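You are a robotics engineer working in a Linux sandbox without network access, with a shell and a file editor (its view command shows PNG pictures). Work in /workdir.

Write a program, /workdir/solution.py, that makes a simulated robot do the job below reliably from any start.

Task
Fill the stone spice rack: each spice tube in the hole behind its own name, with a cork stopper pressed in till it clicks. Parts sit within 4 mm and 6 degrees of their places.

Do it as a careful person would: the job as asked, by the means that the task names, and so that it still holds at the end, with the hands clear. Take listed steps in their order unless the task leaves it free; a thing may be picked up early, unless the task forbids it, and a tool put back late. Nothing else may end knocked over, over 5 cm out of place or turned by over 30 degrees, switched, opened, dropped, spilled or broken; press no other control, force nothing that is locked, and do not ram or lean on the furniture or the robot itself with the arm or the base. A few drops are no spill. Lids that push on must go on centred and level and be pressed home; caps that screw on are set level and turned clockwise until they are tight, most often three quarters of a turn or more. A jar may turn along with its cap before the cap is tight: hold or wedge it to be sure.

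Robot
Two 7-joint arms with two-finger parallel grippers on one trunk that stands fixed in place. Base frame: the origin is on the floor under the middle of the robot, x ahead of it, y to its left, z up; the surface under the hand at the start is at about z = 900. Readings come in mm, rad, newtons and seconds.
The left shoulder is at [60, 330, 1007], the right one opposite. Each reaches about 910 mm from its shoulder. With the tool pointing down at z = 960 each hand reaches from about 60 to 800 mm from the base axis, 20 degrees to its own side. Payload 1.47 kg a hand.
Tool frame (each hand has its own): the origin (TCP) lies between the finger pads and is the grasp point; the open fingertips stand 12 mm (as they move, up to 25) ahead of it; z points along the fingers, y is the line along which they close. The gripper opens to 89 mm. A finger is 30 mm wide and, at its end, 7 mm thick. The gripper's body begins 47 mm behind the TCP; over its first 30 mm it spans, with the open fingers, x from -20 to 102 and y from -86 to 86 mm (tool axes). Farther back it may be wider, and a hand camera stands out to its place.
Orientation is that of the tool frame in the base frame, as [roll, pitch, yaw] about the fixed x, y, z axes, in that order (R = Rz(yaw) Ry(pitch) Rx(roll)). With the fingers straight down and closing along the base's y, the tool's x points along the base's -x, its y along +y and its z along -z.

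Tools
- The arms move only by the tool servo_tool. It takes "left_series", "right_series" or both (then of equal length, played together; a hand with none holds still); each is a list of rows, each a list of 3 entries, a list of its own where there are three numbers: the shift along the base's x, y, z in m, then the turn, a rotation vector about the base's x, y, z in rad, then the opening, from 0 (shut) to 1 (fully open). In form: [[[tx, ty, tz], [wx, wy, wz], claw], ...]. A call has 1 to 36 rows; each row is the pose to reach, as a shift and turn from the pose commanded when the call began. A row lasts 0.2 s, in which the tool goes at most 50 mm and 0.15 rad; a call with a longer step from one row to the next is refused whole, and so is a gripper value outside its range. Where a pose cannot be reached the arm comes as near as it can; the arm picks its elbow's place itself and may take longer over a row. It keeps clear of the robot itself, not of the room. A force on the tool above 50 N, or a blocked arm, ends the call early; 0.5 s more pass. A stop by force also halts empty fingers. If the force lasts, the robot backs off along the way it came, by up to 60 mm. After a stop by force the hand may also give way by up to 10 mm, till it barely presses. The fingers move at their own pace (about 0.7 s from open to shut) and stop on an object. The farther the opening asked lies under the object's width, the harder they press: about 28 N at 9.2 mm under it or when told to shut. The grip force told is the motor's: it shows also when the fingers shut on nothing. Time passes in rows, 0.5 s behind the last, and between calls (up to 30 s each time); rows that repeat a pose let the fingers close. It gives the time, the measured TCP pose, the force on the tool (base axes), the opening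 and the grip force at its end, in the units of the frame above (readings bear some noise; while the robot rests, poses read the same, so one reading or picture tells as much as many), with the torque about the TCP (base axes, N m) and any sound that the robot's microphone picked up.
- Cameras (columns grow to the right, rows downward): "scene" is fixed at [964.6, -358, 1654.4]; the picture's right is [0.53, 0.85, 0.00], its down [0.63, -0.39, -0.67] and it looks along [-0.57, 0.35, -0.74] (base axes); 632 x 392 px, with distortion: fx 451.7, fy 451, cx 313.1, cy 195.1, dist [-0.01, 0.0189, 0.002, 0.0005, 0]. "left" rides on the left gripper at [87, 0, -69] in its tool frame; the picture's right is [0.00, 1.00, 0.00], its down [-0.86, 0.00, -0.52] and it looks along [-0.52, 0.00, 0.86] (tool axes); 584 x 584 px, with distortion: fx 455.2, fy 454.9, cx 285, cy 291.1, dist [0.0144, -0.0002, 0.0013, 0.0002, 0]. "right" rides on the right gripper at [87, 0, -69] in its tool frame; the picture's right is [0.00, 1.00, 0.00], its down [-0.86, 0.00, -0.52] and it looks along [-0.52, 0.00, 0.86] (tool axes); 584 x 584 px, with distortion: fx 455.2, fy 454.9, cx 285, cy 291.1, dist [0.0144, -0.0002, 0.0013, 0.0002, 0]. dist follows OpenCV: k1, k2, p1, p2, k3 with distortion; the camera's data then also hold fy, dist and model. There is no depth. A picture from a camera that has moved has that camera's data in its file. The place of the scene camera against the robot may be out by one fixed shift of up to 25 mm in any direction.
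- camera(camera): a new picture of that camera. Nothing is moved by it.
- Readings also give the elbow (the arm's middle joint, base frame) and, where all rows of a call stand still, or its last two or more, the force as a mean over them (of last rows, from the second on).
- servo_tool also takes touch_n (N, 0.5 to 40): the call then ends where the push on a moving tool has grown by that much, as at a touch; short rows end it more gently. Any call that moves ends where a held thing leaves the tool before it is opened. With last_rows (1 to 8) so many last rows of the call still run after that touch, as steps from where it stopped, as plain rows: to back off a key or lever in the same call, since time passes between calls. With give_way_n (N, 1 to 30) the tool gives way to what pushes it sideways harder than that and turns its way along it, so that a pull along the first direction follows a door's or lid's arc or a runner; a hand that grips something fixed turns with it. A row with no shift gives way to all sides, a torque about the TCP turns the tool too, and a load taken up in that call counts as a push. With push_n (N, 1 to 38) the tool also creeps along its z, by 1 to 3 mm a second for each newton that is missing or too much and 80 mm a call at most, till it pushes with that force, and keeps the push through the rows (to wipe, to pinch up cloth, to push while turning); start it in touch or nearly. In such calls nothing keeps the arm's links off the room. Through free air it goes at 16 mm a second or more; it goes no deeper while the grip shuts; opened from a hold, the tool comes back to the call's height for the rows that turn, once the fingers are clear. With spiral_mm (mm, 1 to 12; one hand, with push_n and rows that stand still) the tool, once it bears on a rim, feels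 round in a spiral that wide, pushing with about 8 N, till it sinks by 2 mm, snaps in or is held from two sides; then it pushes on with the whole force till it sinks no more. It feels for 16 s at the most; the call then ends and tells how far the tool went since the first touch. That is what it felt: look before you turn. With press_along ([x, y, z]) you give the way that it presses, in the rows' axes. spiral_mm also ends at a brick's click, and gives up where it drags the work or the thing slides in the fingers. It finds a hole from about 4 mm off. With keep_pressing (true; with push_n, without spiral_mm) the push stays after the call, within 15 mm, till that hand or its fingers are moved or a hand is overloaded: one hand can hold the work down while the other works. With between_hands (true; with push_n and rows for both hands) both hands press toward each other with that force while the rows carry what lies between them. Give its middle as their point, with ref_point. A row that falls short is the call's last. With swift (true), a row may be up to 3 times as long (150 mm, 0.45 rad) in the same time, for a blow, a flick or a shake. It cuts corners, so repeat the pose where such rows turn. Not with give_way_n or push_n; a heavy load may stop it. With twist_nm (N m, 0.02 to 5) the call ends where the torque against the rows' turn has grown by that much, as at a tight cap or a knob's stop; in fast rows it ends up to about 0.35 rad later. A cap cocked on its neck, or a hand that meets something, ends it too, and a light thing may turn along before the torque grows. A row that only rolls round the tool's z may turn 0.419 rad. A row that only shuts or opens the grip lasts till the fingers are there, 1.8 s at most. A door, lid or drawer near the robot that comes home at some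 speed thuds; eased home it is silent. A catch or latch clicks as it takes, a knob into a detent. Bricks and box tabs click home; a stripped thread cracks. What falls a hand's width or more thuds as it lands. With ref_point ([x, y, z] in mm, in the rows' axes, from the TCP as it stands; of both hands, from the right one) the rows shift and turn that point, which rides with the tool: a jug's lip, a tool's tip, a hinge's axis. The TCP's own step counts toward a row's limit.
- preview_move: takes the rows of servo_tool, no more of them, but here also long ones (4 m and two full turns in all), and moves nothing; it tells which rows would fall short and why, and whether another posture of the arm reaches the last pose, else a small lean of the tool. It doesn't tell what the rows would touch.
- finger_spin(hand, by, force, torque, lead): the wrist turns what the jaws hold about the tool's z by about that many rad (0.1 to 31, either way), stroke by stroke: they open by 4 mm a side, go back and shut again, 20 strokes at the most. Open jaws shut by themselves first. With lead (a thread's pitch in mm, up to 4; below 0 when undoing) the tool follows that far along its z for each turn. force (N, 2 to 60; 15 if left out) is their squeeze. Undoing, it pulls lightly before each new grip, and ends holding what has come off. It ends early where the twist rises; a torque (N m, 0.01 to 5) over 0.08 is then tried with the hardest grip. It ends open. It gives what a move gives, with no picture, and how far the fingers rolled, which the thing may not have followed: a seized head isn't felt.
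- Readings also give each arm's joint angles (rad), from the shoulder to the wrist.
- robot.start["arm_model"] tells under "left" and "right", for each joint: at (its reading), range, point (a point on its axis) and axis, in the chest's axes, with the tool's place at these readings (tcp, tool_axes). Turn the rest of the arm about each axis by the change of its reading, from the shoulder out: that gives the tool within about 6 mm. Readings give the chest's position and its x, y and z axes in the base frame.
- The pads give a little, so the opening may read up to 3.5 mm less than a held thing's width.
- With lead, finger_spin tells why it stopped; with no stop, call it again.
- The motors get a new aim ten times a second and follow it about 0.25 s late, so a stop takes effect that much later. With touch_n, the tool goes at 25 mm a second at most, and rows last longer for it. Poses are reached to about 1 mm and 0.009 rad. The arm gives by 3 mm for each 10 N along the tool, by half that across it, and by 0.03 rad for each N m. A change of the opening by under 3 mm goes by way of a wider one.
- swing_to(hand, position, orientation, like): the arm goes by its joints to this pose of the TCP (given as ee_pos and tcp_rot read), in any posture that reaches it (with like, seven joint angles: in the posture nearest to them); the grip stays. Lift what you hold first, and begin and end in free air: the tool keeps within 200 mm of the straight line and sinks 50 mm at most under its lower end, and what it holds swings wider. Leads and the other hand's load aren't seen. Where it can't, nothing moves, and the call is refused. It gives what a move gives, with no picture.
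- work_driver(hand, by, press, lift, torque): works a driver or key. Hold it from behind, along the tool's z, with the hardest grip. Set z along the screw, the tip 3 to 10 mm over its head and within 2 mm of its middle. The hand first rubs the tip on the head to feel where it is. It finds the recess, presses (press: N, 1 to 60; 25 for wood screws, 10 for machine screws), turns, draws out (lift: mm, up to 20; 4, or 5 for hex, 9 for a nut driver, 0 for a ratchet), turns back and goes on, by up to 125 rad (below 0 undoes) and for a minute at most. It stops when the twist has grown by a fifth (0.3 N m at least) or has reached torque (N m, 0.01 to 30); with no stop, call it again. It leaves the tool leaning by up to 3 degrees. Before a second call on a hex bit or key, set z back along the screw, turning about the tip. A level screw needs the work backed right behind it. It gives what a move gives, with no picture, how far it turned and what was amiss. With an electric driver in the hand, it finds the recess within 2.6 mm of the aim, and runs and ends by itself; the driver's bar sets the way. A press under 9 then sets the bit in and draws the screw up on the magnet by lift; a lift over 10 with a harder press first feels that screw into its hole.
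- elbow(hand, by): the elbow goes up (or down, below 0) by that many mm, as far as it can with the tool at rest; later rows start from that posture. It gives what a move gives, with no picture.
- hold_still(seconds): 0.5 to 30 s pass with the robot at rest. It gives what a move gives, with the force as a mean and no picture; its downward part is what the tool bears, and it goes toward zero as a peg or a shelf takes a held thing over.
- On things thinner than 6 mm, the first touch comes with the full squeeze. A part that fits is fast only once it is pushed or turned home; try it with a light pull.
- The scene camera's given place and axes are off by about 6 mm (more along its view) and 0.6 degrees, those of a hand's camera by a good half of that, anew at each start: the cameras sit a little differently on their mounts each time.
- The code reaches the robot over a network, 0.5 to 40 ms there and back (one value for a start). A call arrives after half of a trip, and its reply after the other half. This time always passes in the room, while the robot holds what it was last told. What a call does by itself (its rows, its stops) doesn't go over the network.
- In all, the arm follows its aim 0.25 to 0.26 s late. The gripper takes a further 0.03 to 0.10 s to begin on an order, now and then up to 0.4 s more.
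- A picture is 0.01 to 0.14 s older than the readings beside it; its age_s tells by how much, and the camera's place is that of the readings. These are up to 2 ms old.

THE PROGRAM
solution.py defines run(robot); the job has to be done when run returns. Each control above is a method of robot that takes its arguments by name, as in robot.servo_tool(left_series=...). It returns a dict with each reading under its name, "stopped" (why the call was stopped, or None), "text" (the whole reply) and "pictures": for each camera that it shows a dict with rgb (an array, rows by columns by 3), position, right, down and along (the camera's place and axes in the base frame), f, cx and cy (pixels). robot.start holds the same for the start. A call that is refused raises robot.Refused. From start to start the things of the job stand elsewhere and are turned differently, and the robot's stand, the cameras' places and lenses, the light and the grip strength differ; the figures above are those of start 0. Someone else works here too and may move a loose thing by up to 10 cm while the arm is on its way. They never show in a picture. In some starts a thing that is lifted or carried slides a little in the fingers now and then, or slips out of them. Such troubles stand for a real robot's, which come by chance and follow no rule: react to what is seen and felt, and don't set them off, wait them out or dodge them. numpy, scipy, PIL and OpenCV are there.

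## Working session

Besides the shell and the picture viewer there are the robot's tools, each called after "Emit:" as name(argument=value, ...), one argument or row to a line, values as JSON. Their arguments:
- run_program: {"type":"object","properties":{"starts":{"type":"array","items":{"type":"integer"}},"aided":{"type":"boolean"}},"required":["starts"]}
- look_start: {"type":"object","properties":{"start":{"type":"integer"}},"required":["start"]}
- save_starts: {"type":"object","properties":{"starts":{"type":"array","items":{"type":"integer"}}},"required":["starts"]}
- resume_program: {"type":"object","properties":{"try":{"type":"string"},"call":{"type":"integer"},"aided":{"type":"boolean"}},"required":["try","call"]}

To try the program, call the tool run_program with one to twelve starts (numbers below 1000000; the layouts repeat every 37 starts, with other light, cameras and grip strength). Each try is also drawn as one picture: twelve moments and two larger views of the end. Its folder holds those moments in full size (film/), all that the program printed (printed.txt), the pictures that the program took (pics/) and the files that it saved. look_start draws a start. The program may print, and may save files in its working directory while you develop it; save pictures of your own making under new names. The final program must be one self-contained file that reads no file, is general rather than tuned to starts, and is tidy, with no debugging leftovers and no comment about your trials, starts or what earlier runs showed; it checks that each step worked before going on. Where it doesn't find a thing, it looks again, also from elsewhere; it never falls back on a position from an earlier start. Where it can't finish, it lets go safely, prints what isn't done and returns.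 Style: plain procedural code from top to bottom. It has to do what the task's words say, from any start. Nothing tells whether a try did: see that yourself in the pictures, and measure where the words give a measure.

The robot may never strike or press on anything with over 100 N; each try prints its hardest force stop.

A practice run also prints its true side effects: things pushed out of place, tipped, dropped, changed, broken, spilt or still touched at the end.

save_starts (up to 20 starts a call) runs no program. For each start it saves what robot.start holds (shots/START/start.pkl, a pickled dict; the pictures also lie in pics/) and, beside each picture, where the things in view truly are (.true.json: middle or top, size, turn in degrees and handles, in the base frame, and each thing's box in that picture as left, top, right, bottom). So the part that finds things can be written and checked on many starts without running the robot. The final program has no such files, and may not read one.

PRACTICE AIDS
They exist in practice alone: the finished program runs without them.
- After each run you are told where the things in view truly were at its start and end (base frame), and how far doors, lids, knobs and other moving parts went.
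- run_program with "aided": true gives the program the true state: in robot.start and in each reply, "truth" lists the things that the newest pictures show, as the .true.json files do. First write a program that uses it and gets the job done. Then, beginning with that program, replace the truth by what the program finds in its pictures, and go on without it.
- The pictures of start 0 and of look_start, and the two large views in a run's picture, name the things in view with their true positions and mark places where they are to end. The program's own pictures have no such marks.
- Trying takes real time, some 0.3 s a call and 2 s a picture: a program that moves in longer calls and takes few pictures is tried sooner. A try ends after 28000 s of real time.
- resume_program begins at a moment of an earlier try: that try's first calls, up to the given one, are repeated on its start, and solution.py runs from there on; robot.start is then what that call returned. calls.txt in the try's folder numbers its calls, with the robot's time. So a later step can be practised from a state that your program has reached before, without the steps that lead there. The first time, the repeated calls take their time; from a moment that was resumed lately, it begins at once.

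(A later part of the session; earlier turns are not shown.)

```bash
cd /workdir && cat src/40_seeing.py src/45_fallen.py; cat /tmp/t39.out | tail -40
```

```text
# ---------------------------------------------------------------- finding the things


def standing(job, part=None):
    """The tubes and corks whose place is known, other than those in a hand."""
    held = [id(grip["thing"]) for grip in job["held"].values() if grip]
    return [thing for thing in job["things"] if id(thing) not in held and part in (None, thing["part"])]


def loose(job, part):
    return [thing for thing in standing(job, part) if thing["hole"] is None]


def in_hole(job, part, hole):
    return next((thing for thing in standing(job, part) if thing["hole"] == hole), None)


def forget(job, thing):
    job["things"] = [other for other in job["things"] if other is not thing]


def lose(job, thing, reason):
    """Raises a setback after which this part is searched for, beginning at its last place."""
    forget(job, thing)
    job["lost"] = thing
    raise Setback(reason)


def missing(job):
    """The tubes, and one of the corks, whose place is not known."""
    known = [thing.get("name") for thing in job["things"]]
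    tubes = [{"part": TUBE, "name": name} for name in job["names"] if name not in known]
    return tubes + [{"part": CORK}] * (known.count(None) < 7)


def lying_places(job):
    """Points along the fallen parts that had to be left lying for now."""
    return [place for places in job["lying"].values() for place in places]


def set_rack(job, pose):
    job["rack"] = pose
    for thing in standing(job):
        if thing["hole"] is not None:
            thing["foot"] = hole_place(pose, thing["hole"], thing["part"]["seat"])


def look(job, hand):
    picture = job["robot"].camera(camera=hand)["pictures"][hand]
    log_picture(job, hand, picture)
    return make_view(picture, job["mount"][hand], finger_gap(job, hand))


def look_at(job, hand, point, height, heading=None, tilt=LOOK_TILT):
    """A picture with this point in its middle, as far as the arm reaches; height is that of the TCP."""
    axes = tool_axes(bearing(hand, point) if heading is None else heading, held_tilt(job, hand, tilt))
    camera, sight = axes @ CAMERA_AT, axes @ CAMERA_AXES[:, 2]
    travel(job, hand, point - camera + sight * (height + camera[2] - point[2]) / sight[2], axes)
    stay(job, hand)
    return look(job, hand)


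def without(view, job, things, rack=False):
    """The view with these things, what the hands hold and, if asked, the rack marked as hidden."""
    view = {**view, "free": view["free"].copy()}
    rods = [(thing["part"], thing["foot"], UP) for thing in things]
    rods += [(held["part"], *held_pose(job, hand)) for hand, held in job["held"].items() if held]
    for part, foot, axis in rods:
        ring = (part["radius"] + 1) * flat_ring(12)
        blank_out(view, np.vstack([foot + ring, foot + ring + part["height"] * axis]))
    if rack:
        corners = RACK_HALF * [(1, 1), (1, -1), (-1, 1), (-1, -1)]
        blank_out(view, np.vstack([on_body(job["rack"], corners, z) for z in (TABLE, RACK_TOP)]))
    return view


def racked(job):
    return [thing for thing in standing(job) if thing["hole"] is not None]


def empty_holes(job):
    return [hole for hole in range(7) if not in_hole(job, TUBE, hole)]


def labels_agree(view, pose, names):
    """Whether the labels in view fit their names better than those of their neighbours."""
    colours = label_colours(view, pose)
    shown = [k for k in range(7) if colours[k] is not None]
    misfit = [np.mean([min(colour_gap(colours[k], LABELS[names[k + shift]]), 1.0) if 0 <= k + shift < 7 else 0.5
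                       for k in shown] or [0]) for shift in (0, -2, -1, 1, 2)]
    return np.argmin(misfit) == 0


def check_rack(job, view, trust=0.0):
    """Refines the rack's pose if the view shows the rack where it was; gives the edge marks, or None."""
    view = without(view, job, standing(job, TUBE))
    pose, marks, share = fit_rack(view, job["rack"], empty_holes(job), trust)
    log("check_rack", pose - job["rack"], round(share, 2), 0 if marks is None else len(marks[0]))
    if share < 0.65 or not labels_agree(view, pose, job["names"]):
        return None
    set_rack(job, pose)
    return marks


def shows_rack(job, view):
    """Whether enough of the rack's edges lie in the view to tell if it has moved."""
    points = on_body(job["rack"], rack_outline(empty_holes(job))[0], RACK_TOP)
    return (sample(without(view, job, standing(job, TUBE)), "free", points) > 0.99).sum() > 40


def settle_rack(job, view, rough):
    """Fixes the rack's pose near a rough one, which may be out by whole holes; reads its labels the first time."""
    best = (0, None, None)
    for slip in (0, 1, -1, 2, -2):
        pose = rough + PITCH * slip * flat(rough[2])
        tubes = [{**thing, "foot": hole_place(pose, thing["hole"], thing["part"]["seat"])} for thing in racked(job)]
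        clear = without(view, job, tubes)
        pose, marks, share = fit_rack(clear, pose, empty_holes(job))
        names = job["names"] or (overhang(clear, pose) < 0.15 and read_labels([clear], pose))
        log("find_rack", slip, pose, round(share, 2), bool(names), marks and len(marks[0]), overhang(clear, pose))
        if share > 0.65 and len(marks[0]) > best[0] and names and labels_agree(clear, pose, names):
            best = (len(marks[0]), pose, names)
    if best[2]:
        job["names"] = best[2]
        set_rack(job, best[1])
        log_truth(job, "rack", best[1])
    return bool(best[2])


def find_rack(job, hand):
    """Looks for the rack from high up, from several places if need be."""
    middle = job["rack"][:2] if job["names"] else np.array([600, 0])
    for shift in ((0, 0), (0, 130), (0, -130), (130, 0), (-100, 0), (0, 260), (0, -260)):
        aim = at_height(middle + shift, RACK_TOP)
        for _ in range(2):
            hand = hand if job["held"][hand] and abs(aim[1]) < 250 else hand_for(aim, hand)
            view = look_at(job, hand, aim, SURVEY_HEIGHT)
            rough = search_rack(without(view, job, []), aim, 200, job["names"])
            if settle_rack(job, view, rough):
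                return
            aim = at_height(rough, RACK_TOP) - 60 * flat(bearing(hand, rough))
    raise Setback("the rack is not to be seen")


def calibrate(job, hand):
    """Pictures the rack in several attitudes, to learn how the camera sits on its mount and to reread the labels."""
    stations = [(0, 130, 0.0, 31), (0, 0, 0.8, 35), (90, 0, 0.3, 43), (-90, 0, -0.2, 22), (0, 0, -0.8, 35),
                (30, 40, -0.4, 45)]
    sightings = []
    for along, higher, turn, tilt in stations * 4:
        before = job["rack"]
        point = on_body(before, (along, 0), RACK_TOP)
        view = look_at(job, hand, point, FREE_HEIGHT + higher, bearing(hand, point) + turn, np.radians(tilt))
        marks = check_rack(job, view)
        if marks is not None:
            sightings.append((view, marks))
        else:
            find_rack(job, hand)
        if np.linalg.norm((job["rack"] - before) * [1, 1, 150]) > 14:
            sightings = []
        if len(sightings) >= len(stations):
            mount, pose, misfit = solve_mount(sightings, job["rack"])
            log("mount", hand, mount[:3], np.degrees(mount[3:]), round(misfit, 2))
            if misfit < 0.7:
                job["mount"][hand] = mount
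                job["names"] = read_labels([remount(view, mount) for view, _ in sightings], pose) or job["names"]
                log("names", job["names"])
                set_rack(job, pose)
                log_truth(job, "rack", pose)
                return
            sightings.pop(0)
    raise Setback(f"the {hand} camera could not be checked against the rack")


def wood_colour(view):
    rgb = view["rgb"][::4, ::4][view["free"][::4, ::4] > 0.99]
    warm = (np.abs(tint(rgb)) > 0.2) & (np.abs(np.angle(tint(rgb)) - 0.4) < 0.4)
    return np.median(rgb[warm] if warm.sum() > 200 else rgb, 0)


def name_costs(view, foot, others, names):
    """For each name, how badly it fits the label and the spice of the tube that stands here among the others."""
    points = skin(TUBE, view["at"], foot, UP)
    rays, spokes = unit(view["at"] - points), (points - foot) * [1, 1, 0]
    shown = sample(view, "free", points) > 0.99
    for other in others:
        for z in other[2] + np.linspace(0, TUBE["height"], 12):
            crossing = points + rays * ((z - points[:, 2]) / rays[:, 2])[:, None]
            shown &= (z < points[:, 2]) | (np.linalg.norm((crossing - other)[:, :2], axis=1) > TUBE["radius"] + 2)
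    label = shown & ((rays * spokes).sum(1) > 1.4) & (np.abs(points[:, 2] - foot[2] - 63) < 17) \
        & (np.linalg.norm(spokes, axis=1) > 13)
    spice = shown & (np.linalg.norm(spokes, axis=1) < 10)
    costs = np.zeros(len(names))
    for k, (patch, percentile, spread) in enumerate([(label, 50, (0.11, 0.06, 0.25)), (spice, 70, (0.16, 0.1, 0.2))]):
        if patch.sum() > 20 + 40 * k:
            seen = np.percentile(sample(view, "rgb", points[patch]), percentile, axis=0)
            wanted = np.array([LOOKS[name][k] for name in names], float)
            hue = tint(seen) - tint(wanted)
            shade = np.log((seen.max() + 1) / wood_colour(view).max() * max(WOOD) / wanted.max(1))
            costs += 4 * np.log1p(((np.c_[hue.real, hue.imag, shade] / spread) ** 2).sum(1) / 4)
    return costs


def name_tubes(job, views, feet, names):
    """A name for each of these tubes, and how much worse the next best choice of names would fit."""
    costs = np.zeros((len(feet), len(names)))
    for row, foot in zip(costs, feet):
        for view in views:
            if fit_standing([view], TUBE["band"], foot, (1.5,))[1] > 0.35:
                row += name_costs(view, foot, [other for other in feet if other is not foot], names)
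        for tube in loose(job, TUBE):
            row[names.index(tube["name"])] -= 10 * (np.linalg.norm(tube["foot"] - foot) < 3)
    rows, best = linear_sum_assignment(costs)
    rivals = [costs + 1e3 * np.outer(rows == row, np.arange(len(names)) == best[row]) for row in rows]
    margin = min(rival[linear_sum_assignment(rival)].sum() for rival in rivals) - costs[rows, best].sum()
    return [names[k] for k in best], margin


def floor_under(views, foot):
    """The height at which the tube here stands: in the pale carrier, or on the table."""
    ring, pale, in_view = at_height(foot, CARRIER_TOP) + 19 * flat_ring(36), 0, 0
    for view in views:
        rgb, free, wood = sample(view, "rgb", ring), sample(view, "free", ring), wood_colour(view)
        pale += free @ ((np.abs(tint(rgb)) < 0.5 * np.abs(tint(wood))) & (rgb.min(1) > 1.1 * wood[2]))
        in_view += free.sum()
    return HOLE_FLOOR if pale > 0.22 * in_view else TABLE


def spot_tubes(views, middle, span):
    """The feet of upright tubes that at least two of the views agree on, the clearest first."""
    found = []
    grid = level_grid(middle, span, 1.25, HOLE_FLOOR + TUBE["band"][2] - 4)
    for top in peaks(ring_map(views, grid, TUBE["band"][0]), grid, 0.25, 24, 24):
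        foot, _ = fit_standing(views, TUBE["band"], at_height(top, HOLE_FLOOR - 4), (4.0, 2.5), rise=4.0)
        foot, share = fit_standing(views, TUBE["band"], at_height(foot, floor_under(views, foot)), (3.0, 2.0, 1.5))
        shares = sorted(fit_standing([view], TUBE["band"], foot, (1.5,))[1] for view in views)
        log("spot_tube", foot, round(share, 2), np.round(shares, 2)) if shares[-2] > 0.3 else 0
        if share > 0.5 and shares[-2] > 0.4 and all(np.linalg.norm(foot - other) > 22 for _, other in found):
            found.append((share, foot.round(1)))
    return [foot for _, foot in sorted(found, key=lambda pair: -pair[0])]


def find_tubes(job):
    """Finds the upright tubes that are not in the rack yet, and looks until it can tell them apart."""
    names = [name for name in job["names"] if all(thing.get("name") != name for thing in racked(job))]
    expected = [tube["foot"] for tube in loose(job, TUBE)]
    if len(expected) < len(names) and job["lost"] and job["lost"]["part"] is TUBE:
        expected.append(job["lost"]["foot"])
    views, feet, found, margin = [], [], [], 0
    for shift in ((0, 30), (-60, -70), (70, -40), (-80, 40), (40, -150), (130, 40), (-120, -120), (0, -280)):
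        unseen = [place for place in expected if all(np.linalg.norm((place - foot)[:2]) > 22 for foot in feet)]
        middle = np.mean(unseen or feet or [(550, 250, 0)], 0)
        aim = at_height(middle[:2] + shift, TABLE)
        view = look_at(job, hand_for(aim, "left"), aim, SURVEY_HEIGHT - 50)
        views.append(without(view, job, racked(job), rack=True))
        fresh = spot_tubes(views[-3:], middle, 280) if len(views) > 1 else []
        feet = (fresh + [foot for foot in feet if all(np.linalg.norm(foot - new) > 22 for new in fresh)])[:len(names)]
        if feet:
            found, margin = name_tubes(job, views, feet, names)
        log("find_tubes", len(feet), len(names), margin)
        if len(feet) == len(names) and margin > 12:
            break
    if feet and margin < 3:
        raise Setback("the tubes can't be told apart")
    job["things"] = racked(job) + loose(job, CORK)
    for name, foot in zip(found, feet):
        job["things"].append({"part": TUBE, "name": name, "foot": foot, "hole": None})
        log_truth(job, name + " tube", foot)
    job["sockets"] += [foot for foot in feet
                       if foot[2] > TABLE + 4 and all(np.linalg.norm(foot - known) > 8 for known in job["sockets"])]


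def woody(view, points):
    """The share of these points, of those in view, that show the warm colours of wood and cork."""
    colour, free = tint(sample(view, "rgb", points)), sample(view, "free", points)
    return (free * (np.abs(colour) > 0.13) * (np.abs(np.angle(colour) - 0.4) < 0.55)).sum() / (free.sum() + 1e-6)


def looks_like_cork(view, foot):
    """Whether the view shows a dark brown top here, with the table round it."""
    top = foot + CORK["height"] * UP + 8 * flat_ring(12)
    shade = np.median(sample(view, "rgb", top)[:, 0]) / wood_colour(view)[0]
    log("looks_like_cork", foot, round(shade, 2), woody(view, top), woody(view, foot + 30 * flat_ring(24)))
    return 0.3 < shade < 0.8 and woody(view, top) > 0.7 and woody(view, foot + 30 * flat_ring(24)) > 0.5


def spot_corks(job, view, middle, span):
    """The feet of the corks that stand on the table round this point."""
    view = without(view, job, standing(job, TUBE) + racked(job), rack=True)
    grid = level_grid(middle, span, 1.25, TABLE + CORK["band"][2])
    fits = [fit_standing([view], CORK["band"], at_height(top, TABLE))
            for top in peaks(ring_map([view], grid, CORK["radius"]), grid, 0.45, 26, 14)]
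    return [foot for foot, share in fits if share > 0.4 and looks_like_cork(view, foot) and in_the_open(job, foot)]


def note_corks(job, view, middle, span):
    """Brings the list of corks up to date with what this view shows."""
    feet = spot_corks(job, view, middle, span)
    clear = without(view, job, standing(job, TUBE) + racked(job), rack=True)
    for cork in loose(job, CORK):
        rim = cork["foot"] + CORK["height"] * UP + CORK["radius"] * flat_ring(12)
        if any(np.linalg.norm(foot - cork["foot"]) < 25 for foot in feet):
            cork["foot"] = feet.pop(int(np.argmin([np.linalg.norm(foot - cork["foot"]) for foot in feet])))
        elif np.abs(rim - middle)[:, :2].max() < span and sample(clear, "free", rim).min() > 0.99:
            forget(job, cork)
    job["things"] += [{"part": CORK, "foot": foot, "hole": None} for foot in feet
                      if all(np.linalg.norm((foot - place)[:2]) > 20 for place in lying_places(job))]


def note_pots(job, views):
    """Notes big round things, so that the hands keep away from them."""
    grid = level_grid((700, -200), 520, 2.5, TABLE)
    clear = [without(view, job, standing(job), rack=True) for view in views]
    for middle in peaks(ring_map(clear, grid, POT_RADIUS), grid, 0.28, 2 * POT_RADIUS, 3):
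        others = np.array([thing["foot"] for thing in standing(job)] + job["pots"] + [at_height(job["rack"], TABLE)])
        if np.linalg.norm(others - middle, axis=1).min() > POT_RADIUS and middle[0] > others[:, 0].min():
            job["pots"].append(middle)
            log("pot", middle)


def note_plants(job, view):
    """Notes tall green things, so that the hands keep away from them."""
    colour = tint(view["rgb"])
    green = np.uint8((np.abs(colour) > 0.25) & (np.abs(np.angle(colour) - 1.6) < 0.5))
    _, _, blobs, middles = cv2.connectedComponentsWithStats(cv2.morphologyEx(green, cv2.MORPH_CLOSE, np.ones((7, 7))))
    for blob, middle in zip(blobs[1:], middles[1:]):
        if blob[cv2.CC_STAT_AREA] > 900:
            job["plants"].append(at_height(onto_plane(view, middle, PLANT_TOP - 80)[0], TABLE))
            log("plant", job["plants"][-1])


def bulky_things(job, margin):
    """The pots and plants as upright cylinders: x, y, radius with this margin, top."""
    return ([(*pot[:2], POT_RADIUS + margin, POT_TOP) for pot in job["pots"]]
            + [(*plant[:2], PLANT_RADIUS + margin, PLANT_TOP) for plant in job["plants"]])


def in_the_open(job, place):
    """Whether this place lies outside the pots and well away from the plants."""
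    return (all(np.linalg.norm(place - pot) > POT_RADIUS for pot in job["pots"])
            and all(np.linalg.norm(place - plant) > PLANT_RADIUS + 50 for plant in job["plants"]))


def find_corks(job):
    """Looks over the table until it has found a cork for each tube that lacks one."""
    wanted = sum(not in_hole(job, CORK, hole) for hole in range(7))
    views = []
    for spot in ((600, -290), (470, -270), (600, -60), (700, -330), (480, -430), (480, -60), (560, 170)):
        views.append(look_at(job, hand_for(spot), at_height(spot, TABLE), SURVEY_HEIGHT))
        note_corks(job, views[-1], at_height(spot, TABLE), 340)
        if len(views) > 1 and len(loose(job, CORK)) >= wanted:
            break
    note_pots(job, views)
    log_truth(job, "cork", [cork["foot"] for cork in loose(job, CORK)])


def held_pose(job, hand):
    """Foot and axis of what the hand holds."""
    place, axes = hand_pose(job, hand)
    return place + axes @ job["held"][hand]["foot"], axes @ job["held"][hand]["axis"]


def skin(part, eye, foot, axis):
    """Points on the opaque surfaces of a part that show from the eye."""
    radius, low, high, _ = part["band"]
    near = unit(np.cross(np.cross(axis, eye - foot + 1e-3), axis))
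    spokes = flat_ring(72) @ np.array([near, np.cross(axis, near), axis])
    facing = spokes[spokes @ (eye - foot) > radius + 2]
    wall = (foot + radius * facing + np.arange(low, high, 1.5)[:, None, None] * axis).reshape(-1, 3)
    top = np.vstack([foot + part["top"] * axis + r * spokes[::int(14 / r)] for r in np.arange(1, radius - 1, 1.0)])
    opening = top + (eye - top) * (max(high - part["top"], 0) / ((eye - top) @ axis))[:, None]
    return np.vstack([wall, top[np.linalg.norm(np.cross(opening - foot, axis), axis=1) < radius]])


def detail(view):
    """The view with a layer that has its fine pattern alone, free of light and shade."""
    pattern = cv2.GaussianBlur(view["log"], (0, 0), 1.0) - cv2.GaussianBlur(view["log"], (0, 0), 3.0)
    return {**view, "detail": np.tanh(pattern / 0.04)}


def note_hold(job, hand, thing, view):
    """Records how a part that has just been gripped lies in the hand, and what it looks like there."""
    part, (place, axes) = thing["part"], hand_pose(job, hand)
    foot, _ = fit_standing([view], part["band"], thing["foot"], (1.0, 0.5))
    log("note_hold", (foot - thing["foot"]) @ axes, (foot - place) @ axes)
    points = skin(part, view["at"], foot, UP)
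    job["held"][hand] = {"thing": thing, "part": part,
                         "foot": (foot - place) @ axes * [1, 0, 1], "axis": unit(UP @ axes * [1, 0, 1]),
                         "gripped": (place, axes, foot, UP), "camera": {key: view[key] for key in ("at", "axes")},
                         "skin": points, "pattern": sample(detail(view), "detail", points)}


def see_held(job, hand, view):
    """Finds how far the part has slid and turned in the fingers, by its pattern and outline as they were at first."""
    held = job["held"][hand]
    part, (place, axes, foot, axis), view = held["part"], held["gripped"], {**detail(view), **held["camera"]}
    middle, ways = foot + axis * part["height"] / 2, np.array([np.cross(axis, axes[:, 1]), axes[:, 1], -axis])
    outline, across = band_outline(view["at"], foot, axis, *part["band"])

    def moved(points, slides):
        turns = Rotation.from_rotvec(slides[:, 3:] * ways[1]).as_matrix().transpose(0, 2, 1)
        return (points - middle) @ turns + (middle + slides[:, :3] @ ways)[:, None]

    def likeness(slides, every):
        seen = sample(view, "detail", moved(held["skin"][::every], slides)).reshape(len(slides), -1)
        return (unit(seen) @ unit(held["pattern"][::every].ravel())
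                + outline_score(view, moved(outline[::2], slides), across[::2])
                - np.abs(slides) @ [0.04, 0.02, 0.003, 40 / part["height"]])

    steps = np.array([1.0, 0.5, 1.5, 0.02])
    slides = np.array(list(itertools.product(range(-3, 4), [0], range(-2, 16), range(-9, 10)))) * steps
    slides = slides[np.argsort(likeness(slides, 5))[-6:]]
    for scale in (0.5, 0.5, 0.25):
        slides = (slides[:, None] + scale * steps * list(itertools.product((0, -1, 1), repeat=4))).reshape(-1, 4)
        slides = slides[np.argsort(likeness(slides, 2))[-3:]]
    best, unmoved = likeness(np.array([slides[-1], np.zeros(4)]), 1)
    slid = best > unmoved + (0.12 if best > 0.95 else 0.3)
    if best > 0.6:
        ends = (moved(np.array([foot, foot + axis]), slides[-1:] * slid)[0] - place) @ axes
        held["foot"], held["axis"] = ends[0] * [1, 0, 1], unit((ends[1] - ends[0]) * [1, 0, 1])
    log("see_held", slides[-1][:3], round(np.degrees(slides[-1][3]), 1), round(best, 2), round(unmoved, 2), "SLID" if slid else "")
    log_held(job, hand)
# ---------------------------------------------------------------- finding a part that has fallen


def standing_out(contrast, part):
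    """Three numbers for a colour relative to the wood: how dark it is, and the two hues that tell this part best."""
    red, green, blue = np.moveaxis(contrast, -1, 0)
    dark, reddish, yellowish = np.maximum(-red - 0.2, 0) / 0.4, (red - green) / 0.3, (green - blue) / 0.6
    tan = np.maximum(green - 0.6 * red - 0.4 * blue, 0) / 0.08 * (red > -0.35)
    numbers = np.clip(np.stack([dark, reddish, tan if part is CORK else yellowish], -1), -1, 1)
    return np.float32(numbers * ((1, 0.4, 0.7) if part is CORK else (0.7, 1, 1)))


def against_wood(view, part):
    """The view with a layer that tells how each pixel stands out from the table; what isn't table is hidden."""
    colour = view["log"] - np.log(wood_colour(view) + 14)
    foreign = np.abs(colour - colour.mean(2, keepdims=True)).max(2) > 0.2
    size = int(45 * view["K"][0, 0] / (view["at"][2] - TABLE)) | 1
    disc = cv2.getStructuringElement(cv2.MORPH_ELLIPSE, (size, size))
    free = view["free"] * (1 - cv2.dilate(cv2.morphologyEx(np.uint8(foreign), cv2.MORPH_OPEN, disc), np.ones((5, 5))))
    wood = (free * ~foreign * (np.abs(colour[..., 0]) < 0.25))[..., None]
    around = cv2.GaussianBlur(colour * wood, (0, 0), 15) / (cv2.GaussianBlur(wood, (0, 0), 15)[..., None] + 0.02)
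    return {**view, "free": free, "contrast": standing_out(colour - around, part)}


def pieces(thing):
    """A part as cylinders along its axis, its band first: radius, lower and upper end, and how it stands out."""
    if thing["part"] is CORK:
        shapes = [(14.7, 14.7, 27, (110, 59, 25)), (11.2, 0, 14.7, (202, 140, 75))]
    else:
        shapes = [(13.5, 41.5, 86, 0.85 * np.array(LABELS[thing["name"]]) - (0, 0, 15)),
                  (13.3, 0, 41.5, 0.5 * np.add(LOOKS[thing["name"]][1], (130, 100, 85))),
                  (13.3, 86, 110, (175, 128, 90))]
    return [(*shape, standing_out(np.log(np.add(colour, 14) / np.add(WOOD, 14)), thing["part"]))
            for *shape, colour in shapes]


def band_height(part):
    return (part["band"][1] + part["band"][2]) / 2


def leaning(heading, lean):
    return np.sin(lean) * flat(heading) + np.cos(lean) * UP


def portrait(eye, thing, foot, axis):
    """Points that cover a part and a margin round it as seen from the eye, and what to expect at each."""
    middle, size = foot + axis * thing["part"]["height"] / 2, thing["part"]["height"] / 2 + 12
    side = unit(np.cross(eye - middle, axis + 1e-3))
    cells = level_grid((0, 0), 1, 1 / 12, 0).reshape(-1, 3)
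    points = middle + 25 * cells[:, :1] * side + size * cells[:, 1:2] * unit(np.cross(eye - middle, side))
    rays = (points - foot)[:, None] + np.arange(-40, 40)[:, None] * unit(points - eye)[:, None]
    heights = rays @ axis
    radii = np.sqrt(np.maximum((rays ** 2).sum(-1) - heights ** 2, 0))
    wanted, nearest = np.zeros_like(points), np.full(len(points), np.inf)
    for radius, low, high, looks in pieces(thing):
        inside = (radii < radius) & (heights > low) & (heights < high)
        hit = inside.any(1) & (inside.argmax(1) < nearest)
        wanted[hit], nearest[hit] = looks, inside.argmax(1)[hit]
    return points, wanted


def likeness_at(view, thing, middle, axis, shifts):
    """How well (up to 1) the view shows the part with its band's middle here, for each of the shifts."""
    points, wanted = portrait(view["at"], thing, middle - axis * band_height(thing["part"]), axis)
    pixels = project(view, points) + (project(view, middle + shifts) - project(view, middle))[:, None]
    seen, free = read_pixels(view["contrast"], pixels), read_pixels(view["free"], pixels)[..., None]
    seen = (seen - (seen * free).sum(1, keepdims=True) / (free.sum(1, keepdims=True) + 1e-6)) * free
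    seen, wanted = seen.reshape(len(shifts), -1), (wanted - wanted.mean(0)).ravel()
    return seen @ unit(wanted) / np.maximum(np.linalg.norm(seen, axis=1), 0.7 * np.linalg.norm(wanted))


def resting_guesses(views, thing, place):
    """Ways in which the part may rest near this place, the likeliest first: likeness, x, y, heading, lean, z."""
    shifts, guesses = level_grid((0, 0), 15, 2.5, 0).reshape(-1, 3), []
    for lean, height in thing["part"]["rests"]:
        for heading in np.arange(24) * np.pi / 12 if 0 < lean < np.pi else [0]:
            middle, axis = at_height(place, TABLE + height), leaning(heading, lean)
            likeness = np.mean([likeness_at(view, thing, middle, axis, shifts) for view in views], 0)
            guesses.append((likeness.max(), *(middle + shifts[likeness.argmax()])[:2], heading, lean, middle[2]))
    return sorted(guesses, reverse=True)


def fit_resting(views, thing, place):
    """The foot and axis of the part that the views show resting near this place, or None."""
    part, fits = thing["part"], []
    views, weight = [against_wood(view, part) for view in views], 1.0 if part is CORK else 0.3
    for _, x, y, heading, lean, z in resting_guesses(views, thing, place)[:10]:
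        def pose_of(numbers):
            axis = leaning(numbers[2], lean)
            return at_height(numbers, z) - axis * band_height(part), axis

        numbers, share = fit_outline(views, part["band"], pose_of, [x, y, heading], (3, 1.5, 1), np.array([5, 5, 0.3]))
        foot, axis = pose_of(numbers)
        likeness = np.mean([likeness_at(view, thing, at_height(numbers, z), axis, np.zeros((1, 3))) for view in views])
        fits.append((likeness + weight * (share - 0.5), foot, axis))
        log("fit_resting", round(likeness, 2), round(share, 2), numbers, lean)
    score, foot, axis = max(fits, key=lambda fit: fit[0])
    return (foot, axis) if score > (0.62 if part is CORK else 0.45) else None


def spot_strays(job, view, thing, middle):
    """Places where the view may show this part resting on the table, the likeliest first."""
    view = against_wood(without(view, job, standing(job), rack=True), thing["part"])
    grid, band = level_grid(middle, 280, 2.5, TABLE + 15), pieces(thing)[0][3]
    seen = sample(view, "contrast", grid) * sample(view, "free", grid)[..., None]
    like = np.clip(seen @ band / (band @ band), 0, 1) * (unit(seen) @ unit(band)) ** 2
    foreign = np.clip(2 * np.linalg.norm(seen, axis=-1) - 0.6, 0, 1)
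    blobs = cv2.GaussianBlur(like, (0, 0), 4) * (1 - cv2.GaussianBlur(foreign, (0, 0), 16)) ** 2
    guesses = [resting_guesses([view], thing, place)[0] for place in peaks(blobs, grid, 0.06, 35, 6)]
    log("spot_strays", np.array(guesses))
    least = 0.55 if thing["part"] is CORK else 0.38
    return [at_height(guess[1:], TABLE + 15) for guess in sorted(guesses, reverse=True) if guess[0] > least]


def find_fallen(job, thing, last_place):
    """Searches the table for a part, working outward from its last place; gives its foot and axis, or None."""
    spots = [np.array([x, y, TABLE]) for x in (480, 740) for y in (-450, -175, 100, 380)]
    tried = []
    for spot in [at_height(last_place, TABLE)] + sorted(spots, key=lambda spot: np.linalg.norm(spot - last_place)):
        hand = hand_for(spot, job["working"] or "right")
        for place in spot_strays(job, look_at(job, hand, spot, SURVEY_HEIGHT), thing, spot)[:3]:
            hand = hand_for(place, hand)
            if depth_inside(job, [place])[0] > -150 and in_the_open(job, place) and place[0] > 280 \
                    and np.linalg.norm(place - SHOULDERS[hand]) < 800 \
                    and all(np.linalg.norm(place - other) > 8 for other in tried):
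                tried.append(place)
                views = [look_at(job, hand, place, FREE_HEIGHT + higher, tilt=tilt)
                         for higher, tilt in ((0, LOOK_TILT), (40, 0.17))]
                pose = fit_resting([without(view, job, standing(job), rack=True) for view in views], thing, place)
                if pose:
                    log_fallen(job, thing, pose)
                    return pose
    return None
203
```

```bash
cd /workdir && cat src/50_planning.py src/70_job.py
```

```text
# ---------------------------------------------------------------- choosing how to hold the hand


def box_points(low, high, spacing):
    """Points on the faces of a box."""
    lines = [np.linspace(a, b, int((b - a) / spacing) + 2) for a, b in zip(low, high)]
    points = np.array(list(itertools.product(*lines)))
    return points[((points == low) | (points == high)).any(1)]


def hand_points(gap):
    finger = np.vstack([box_points(low, high, 7) for low, high in finger_boxes(gap)])
    return np.vstack([finger, finger * [1, -1, 1]] + [box_points(low, high, 14) for low, high in HAND_BOXES])


def obstacles(job, *left_out):
    """What stands on the table as upright cylinders: x, y, radius, top."""
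    things = [thing for thing in standing(job) if all(thing is not other for other in left_out)]
    posts = [(*thing["foot"][:2], thing["part"]["radius"], thing["foot"][2] + thing["part"]["height"])
             for thing in things]
    posts += [(*on_body(job["rack"], (x, y), 0)[:2], radius, RACK_TOP) for x, y, radius in RACK_DISCS]
    posts += [(*place[:2], 17, TABLE + 30) for place in lying_places(job)]
    return np.array(posts + [(*socket[:2], 50, CARRIER_TOP) for socket in job["sockets"]])


def clearance(points, place, headings, posts):
    """For each heading, the least distance to the posts of points that are given relative to a place at heading 0."""
    heights, spokes = points[:, 2] + place[2], points[:, 0] + 1j * points[:, 1]
    least = np.full(len(headings), 50.0)
    for x, y, radius, top in posts:
        offset = complex(x - place[0], y - place[1])
        near = (heights < top + 15) & (np.abs(np.abs(spokes) - abs(offset)) < radius + 15)
        if near.any():
            aside = np.abs(spokes[near] - offset * np.exp(-1j * headings)[:, None]) - radius
            least = np.minimum(least, np.maximum(aside, heights[near] - top).min(1))
    return least


def foot_in_tool(part, tilt):
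    """Where the foot of an upright part lies in the tool frame when it is gripped at this tilt."""
    return np.array([-part["grip"] * np.sin(tilt), 0, part["ahead"] + part["grip"] * np.cos(tilt)])


def heading_costs(job, hand, foot, grip, tilt, points, posts):
    """How awkward each heading is for a hand that has a part's foot here (grip: that foot in the tool frame)."""
    axes = Rotation.from_rotvec(HEADINGS[:, None] * UP).as_matrix() @ tool_axes(0, tilt)
    places, pointing = foot - axes @ grip, axes[:, :, 2]
    span = np.maximum(stretch(hand, places, pointing), stretch(hand, places + 45 * UP, pointing))
    wrists = places - WRIST_BEHIND * pointing
    twist = np.abs(wrap(HEADINGS - bearing(hand, wrists.T)))
    outward = np.abs(wrists[:, 1]) - max(abs(SHOULDERS[hand][1]) + 70, abs(foot[1]) + 40)
    folded = 330 - np.linalg.norm((wrists - SHOULDERS[hand]) * [1, 1, 0.7], axis=1)
    cost = ((np.maximum(span - 585, 0) / 40) ** 2 + (twist / 1.5) ** 2 * (0.5 + 2 * np.sin(tilt) ** 2)
            + (np.maximum(outward, 0) / 30) ** 2 + (np.maximum(folded, 0) / 50) ** 2)
    parked = PARKING[other_hand(hand)]
    cost += (np.maximum(240 - np.linalg.norm((places - parked)[:, :2], axis=1), 0) / 40) ** 2
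    for place, heading in job["balked"]:
        cost += 3 * (np.linalg.norm(place - foot) < 20) * np.exp(-((HEADINGS - heading) / 0.25) ** 2)
    able = (span < ARM_SPAN) & (twist < 2.3) & (outward < 80)
    if able.any():
        points = (points - grip) @ tool_axes(0, tilt).T
        room = clearance(points, foot, HEADINGS[able], posts)
        cost[able] += np.where(room > 1.5, 4 * np.maximum(1 - room / 9, 0) ** 2, np.inf)
        for margin, softness in ((5, 4), (POT_HANDLE, 25)):
            room = clearance(points, foot, HEADINGS[able], bulky_things(job, margin))
            cost[able] += (np.clip(12 - room, 0, 6 * softness) / softness) ** 2
    return np.where(able, cost, np.inf)


def grip_costs(job, hand, part, foot, gap, posts):
    """The cost of each tilt (rows) and heading (columns) for a grip on a part that stands here."""
    points = hand_points(gap)
    return np.array([heading_costs(job, hand, foot, foot_in_tool(part, tilt), tilt, points, posts) for tilt in TILTS])


def best_carry(take, put):
    """Cost, tilt and taking heading of the best way between two grips; the tilt stays the same on the way."""
    total = take.min(1) + put.min(1) + ((TILTS - np.radians(27)) / np.radians(20)) ** 2
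    return total.min(), TILTS[total.argmin()], HEADINGS[take[total.argmin()].argmin()]


def taking_costs(job, hand, thing):
    return grip_costs(job, hand, thing["part"], thing["foot"], thing["part"]["open"], obstacles(job, thing))


def seating_costs(job, hand, part, hole):
    posts = obstacles(job, in_hole(job, TUBE, hole))
    return grip_costs(job, hand, part, hole_place(job["rack"], hole, part["seat"]), part["loose"], posts)


def fitting(job, part, hole):
    """The loose parts of this kind that may go to this hole now."""
    if in_hole(job, part, hole) or (part is CORK and not in_hole(job, TUBE, hole)):
        return []
    return [thing for thing in loose(job, part) if part is CORK or thing["name"] == job["names"][hole]]


def as_if_seated(job, seats):
    """The job as it will stand once these seats (kind of part and hole) are taken."""
    more = [{"part": part, "hole": hole, "foot": hole_place(job["rack"], hole, part["seat"])} for part, hole in seats]
    return {**job, "things": job["things"] + more}


def as_if_gone(job, things):
    return {**job, "things": [thing for thing in job["things"] if all(thing is not gone for gone in things)]}


def next_hole(job, part, holes):
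    """The one of these holes to fill next: the row is filled from the end that leaves the hands the most room."""
    totals = []
    for sequence in (holes, holes[::-1]):
        total = 0
        for k, hole in enumerate(sequence):
            later = as_if_seated(job, [(part, before) for before in sequence[:k]])
            total += min(20, *(best_carry(0 * TILTS[:, None], seating_costs(later, hand, part, hole))[0]
                               + 4 * ((hand == "left") != (part is TUBE)) for hand in SHOULDERS))
        totals.append((total, sequence[0]))
    log("next_hole", totals)
    return min(totals)[1]


def when_done(job):
    return as_if_seated(job, [(part, hole) for part in (TUBE, CORK) for hole in range(7)
                              if not in_hole(job, part, hole)])


def awkwardness(job, thing):
    return min(taking_costs(job, hand, thing).min() for hand in SHOULDERS)


def in_the_way(job):
    """A cork that the filled rack would hem in, or the tube beside a cork that is hemmed in already, or None."""
    for cork in loose(job, CORK):
        gaps = [np.linalg.norm(hole_place(job["rack"], hole, TABLE) - cork["foot"]) for hole in range(7)]
        later = awkwardness(when_done(job), cork) if min(gaps) < 130 else 0
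        if later > 6:
            now = awkwardness(job, cork)
            log("in_the_way", cork["foot"], now, later)
            if now < later - 2:
                return cork
            uncorked = [tube for tube in racked(job) if not in_hole(job, CORK, tube["hole"])]
            if np.isinf(now) and uncorked and np.isfinite(awkwardness(as_if_gone(job, uncorked), cork)):
                return min(uncorked, key=lambda tube: gaps[tube["hole"]])
    return None


def depth_inside(job, places):
    """How far these places lie inside the part of the table on which the things of the job have been seen."""
    job["extent"] = cv2.convexHull(np.float32(np.vstack([job["extent"], obstacles(job)[:, :2]])))[:, 0]
    return np.array([cv2.pointPolygonTest(job["extent"], (x, y), True) for x, y, _ in places])


def free_spots(job, *left_out):
    """Places on the table, among the things on it and well clear of them; those between the hands come first."""
    posts = np.vstack([obstacles(job, *left_out)] + bulky_things(job, POT_HANDLE))
    grid = level_grid((560, 0), 400, 10, TABLE).reshape(-1, 3)
    inside = depth_inside(job, grid)
    room = (np.linalg.norm(grid[:, None, :2] - posts[:, :2], axis=2) - posts[:, 2]).min(1)
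    farthest = np.max([np.linalg.norm(grid - shoulder, axis=1) for shoulder in SHOULDERS.values()], 0)
    worth = np.minimum(room, 75) + 0.6 * np.minimum(inside, 45) - 0.2 * farthest
    return peaks(np.where((room > 30) & (inside > 0), worth, -np.inf), grid, -1e3, 60, 6)


def cheapest(plans):
    """The best of these plans, each of which begins with its cost, without that cost."""
    best = min(plans, key=lambda plan: plan[0], default=[np.inf])
    log("plan", [x.get("name", "cork") if isinstance(x, dict) else np.round(x, 2) if isinstance(x, float) else x for x in best])
    if np.isinf(best[0]):
        raise Setback("no hand can get there")
    return best[1:]


def plan_step(job, things, hole):
    """How to get one of the things on toward the hole: tilt, heading, thing, hand and a spot on the table or None.

    The way leads over a spot on the table where the hand that takes the thing can't seat it well with that grip.
    """
    part = things[0]["part"]
    seating = {hand: seating_costs(job, hand, part, hole) for hand in SHOULDERS}
    taking = [(thing, hand, taking_costs(job, hand, thing)) for thing in things for hand in SHOULDERS]
    plans = [(*best_carry(take + (hand != job["working"]), seating[hand]), thing, hand, None)
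             for thing, hand, take in taking]
    if min(plan[0] for plan in plans) > 6:
        thing, hand, take = min(taking, key=lambda option: option[2].min())
        for spot in free_spots(job, thing):
            there = {side: grip_costs(job, side, part, spot, part["open"], obstacles(job, thing)) for side in SHOULDERS}
            onward = min(best_carry(there[side], seating[side])[0] for side in SHOULDERS)
            cost, tilt, heading = best_carry(take, there[hand])
            plans.append((cost + onward + 4, tilt, heading, thing, hand, spot))
    return cheapest(plans)


def plan_aside(job, thing):
    """Like plan_step, to a spot on the table where the thing stays easy to take."""
    part, posts, plans = thing["part"], obstacles(when_done(job), thing), []
    for hand in SHOULDERS:
        take = taking_costs(job, hand, thing)
        plans += [(*best_carry(take, grip_costs(job, hand, part, spot, part["open"], posts)), thing, hand, spot)
                  for spot in free_spots(job, thing)]
    return cheapest(plans)


def low_grip(height, tilt):
    """Where in the tool frame a point at this height over the table lies when the fingertips just clear the table."""
    room, slant = height - 2, abs(np.sin(tilt)) + 1e-6
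    overlap = max((room - 15 * slant) / np.cos(tilt), 3)
    aside = np.clip(15 - (room - overlap * np.cos(tilt)) / slant, 0, 15)
    return np.array([-np.sign(tilt) * aside, 0, 25 - overlap])


def low_grips(job, part, middle):
    """For each hand and tilt, the cost of each heading for a grip on a fallen part at this point."""
    points, posts = hand_points(part["open"] + 10), obstacles(job)
    return [(hand, tilt, heading_costs(job, hand, middle, low_grip(middle[2] - TABLE, tilt), tilt, points, posts))
            for hand, tilt in itertools.product(SHOULDERS, np.radians(np.arange(-24, 58, 3)))]


def cost_at(costs, heading):
    return costs[np.abs(HEADINGS - heading).argmin()] if abs(heading) < HEADINGS[-1] else np.inf


def turning_plans(job, part, foot, axis):
    """The ways to grip a fallen part so that a change of tilt turns it up: cost, hand, heading, tilt and that change.

    One that is upside down gets a quarter turn.
    """
    lean, plans = np.arccos(np.clip(axis[2], -1, 1)), []
    for (hand, tilt, costs), sense in itertools.product(low_grips(job, part, foot + part["grip"] * axis), (1, -1)):
        heading = np.arctan2(sense * axis[1], sense * axis[0]) if lean < 3 else HEADINGS[costs.argmin()]
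        turn = sense * (lean if lean < 3 else 1.4)
        cost = cost_at(costs, heading)
        if part["tilts"][0] < tilt + turn < part["tilts"][1] and cost < 8:
            plans.append((cost + abs(tilt - 0.3) + abs(tilt + turn - 0.3), hand, heading, tilt, turn))
    return plans


def shifting_plans(job, part, foot, axis):
    """Like turning_plans, for a grip in the middle by which the part is only laid elsewhere."""
    plans = []
    for hand, tilt, costs in low_grips(job, part, foot + part["height"] / 2 * axis):
        ways = [(np.arctan2(sense * axis[1], sense * axis[0]), 0) for sense in (1, -1)]
        ways += [(HEADINGS[costs.argmin()], 10)] * (part is CORK)
        plans += [(cost_at(costs, heading) + abs(tilt - 0.3) + askew, hand, heading, tilt, 0.0)
                  for heading, askew in ways if cost_at(costs, heading) < 8]
    return plans


def turning_cost(job, hand, middle, axis):
    """How hard the held part will be to turn up once it is laid down here; its axis is given in the tool frame."""
    heading = putting_heading(job, hand, at_height(middle, TABLE), obstacles(job))
    if heading is None:
        return np.inf
    part, axis = job["held"][hand]["part"], tool_axes(heading, held_tilt(job, hand)) @ axis
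    foot = middle - part["height"] / 2 * axis
    return min((plan[0] for plan in turning_plans(job, part, foot, axis)), default=np.inf)


def held_tilt(job, hand, otherwise=LOOK_TILT):
    """The tilt at which the held part is upright; for an empty hand, the other tilt given."""
    held = job["held"][hand]
    return np.arctan2(held["axis"][0], -held["axis"][2]) if held else otherwise


def putting_heading(job, hand, foot, posts):
    """The best heading to bring the held part's foot down here with a clear way in, or None."""
    held, tilt = job["held"][hand], held_tilt(job, hand)
    points = hand_points(held["part"]["loose"])
    costs = heading_costs(job, hand, foot, held["foot"], tilt, points, posts)
    ring = held["part"]["radius"] * flat_ring(16)
    for k in np.argsort(costs)[:np.isfinite(costs).sum()]:
        axes = tool_axes(HEADINGS[k], tilt)
        body = np.vstack([points @ axes.T, axes @ held["foot"] + ring])
        path = way_up(hand, foot - axes @ held["foot"] + 45 * UP, axes, safe_height(job, hand))
        if all(clearance(body, place, np.zeros(1), posts)[0] > 1.5 for place in path):
            log("putting", round(costs[k], 1), np.degrees([tilt, HEADINGS[k]]))
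            return HEADINGS[k]
    return None
# ---------------------------------------------------------------- the job


def take_stock(job):
    """Empties the hands, finds the rack and the parts, and stands up any that have fallen."""
    hand = job["working"] or "left"
    find_rack(job, other_hand(hand) if job["held"][hand] else hand)
    for hand in ("right", "left"):
        if not job["mount"][hand].any():
            calibrate(job, hand)
        if job["held"][hand]:
            set_down(job, hand, free_spots(job))
    if empty_holes(job):
        find_tubes(job)
    if not job["lost"]:
        find_corks(job)
    for thing in missing(job):
        recover(job, thing)
    job["lost"] = None


def next_plan(job):
    """The plan for the next part and the hole it is meant for: the tubes come first, then the corks."""
    thing = in_the_way(job)
    if thing:
        return plan_aside(job, thing), None
    for part in (TUBE, CORK):
        holes = [hole for hole in range(7) if fitting(job, part, hole)]
        if holes:
            hole = next_hole(job, part, holes)
            return plan_step(job, fitting(job, part, hole), hole), hole
    raise Setback("a part is missing")


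def do_next(job):
    (tilt, heading, thing, hand, spot), hole = next_plan(job)
    take(job, hand, thing, tilt, heading)
    if spot is None:
        seat(job, hand, hole)
    else:
        set_down(job, hand, [spot] + free_spots(job))


def note_setback(job, trouble):
    """Reports a setback; the way in which the hand last came at something is avoided from now on."""
    print("Setback:", trouble)
    log("SETBACK", trouble)
    job["balked"] += [job["trying"]] if job["trying"] else []
    job["trying"] = None


def withdraw(job, hand):
    """Puts down what the hand still holds and takes it clear of everything."""
    for _ in range(3):
        try:
            if job["held"][hand]:
                set_down(job, hand, free_spots(job))
            park(job, hand)
            return
        except (Setback, job["robot"].Refused) as trouble:
            note_setback(job, trouble)


def left_to_do(job):
    if not job["names"]:
        return ["the rack was not found"]
    return [f"the {name} tube is not " + ("corked" if in_hole(job, TUBE, hole) else "in the rack")
            for hole, name in enumerate(job["names"]) if not in_hole(job, CORK, hole)]


def run(robot):
    job = {"robot": robot, "now": dict(robot.start), "working": None, "clicked": False,
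           "gap": dict.fromkeys(SHOULDERS, FULL_GAP), "held": dict.fromkeys(SHOULDERS),
           "mount": dict.fromkeys(SHOULDERS, np.zeros(6)), "rack": None, "names": None, "things": [], "lost": None,
           "lying": {}, "sockets": [], "pots": [], "plants": [], "extent": np.zeros((0, 2)), "trying": None,
           "balked": []}
    note_plants(job, make_view(robot.start["pictures"]["scene"]))
    for hand in ("right", "left"):
        unfold(job, hand)
    sure, most, setbacks = False, 0, 0
    for _ in range(MOST_STEPS):
        if not left_to_do(job) or setbacks >= MOST_SETBACKS:
            break
        try:
            if not sure:
                take_stock(job)
            sure = True
            do_next(job)
            job["trying"] = None
        except (Setback, robot.Refused) as trouble:
            note_setback(job, trouble)
            sure, setbacks = False, setbacks + 1
        if len(racked(job)) > most:
            most, setbacks = len(racked(job)), 0
    for hand in SHOULDERS:
        withdraw(job, hand)
    print("Not done: " + "; ".join(left_to_do(job)) if left_to_do(job) else "The rack is filled and corked.")
```

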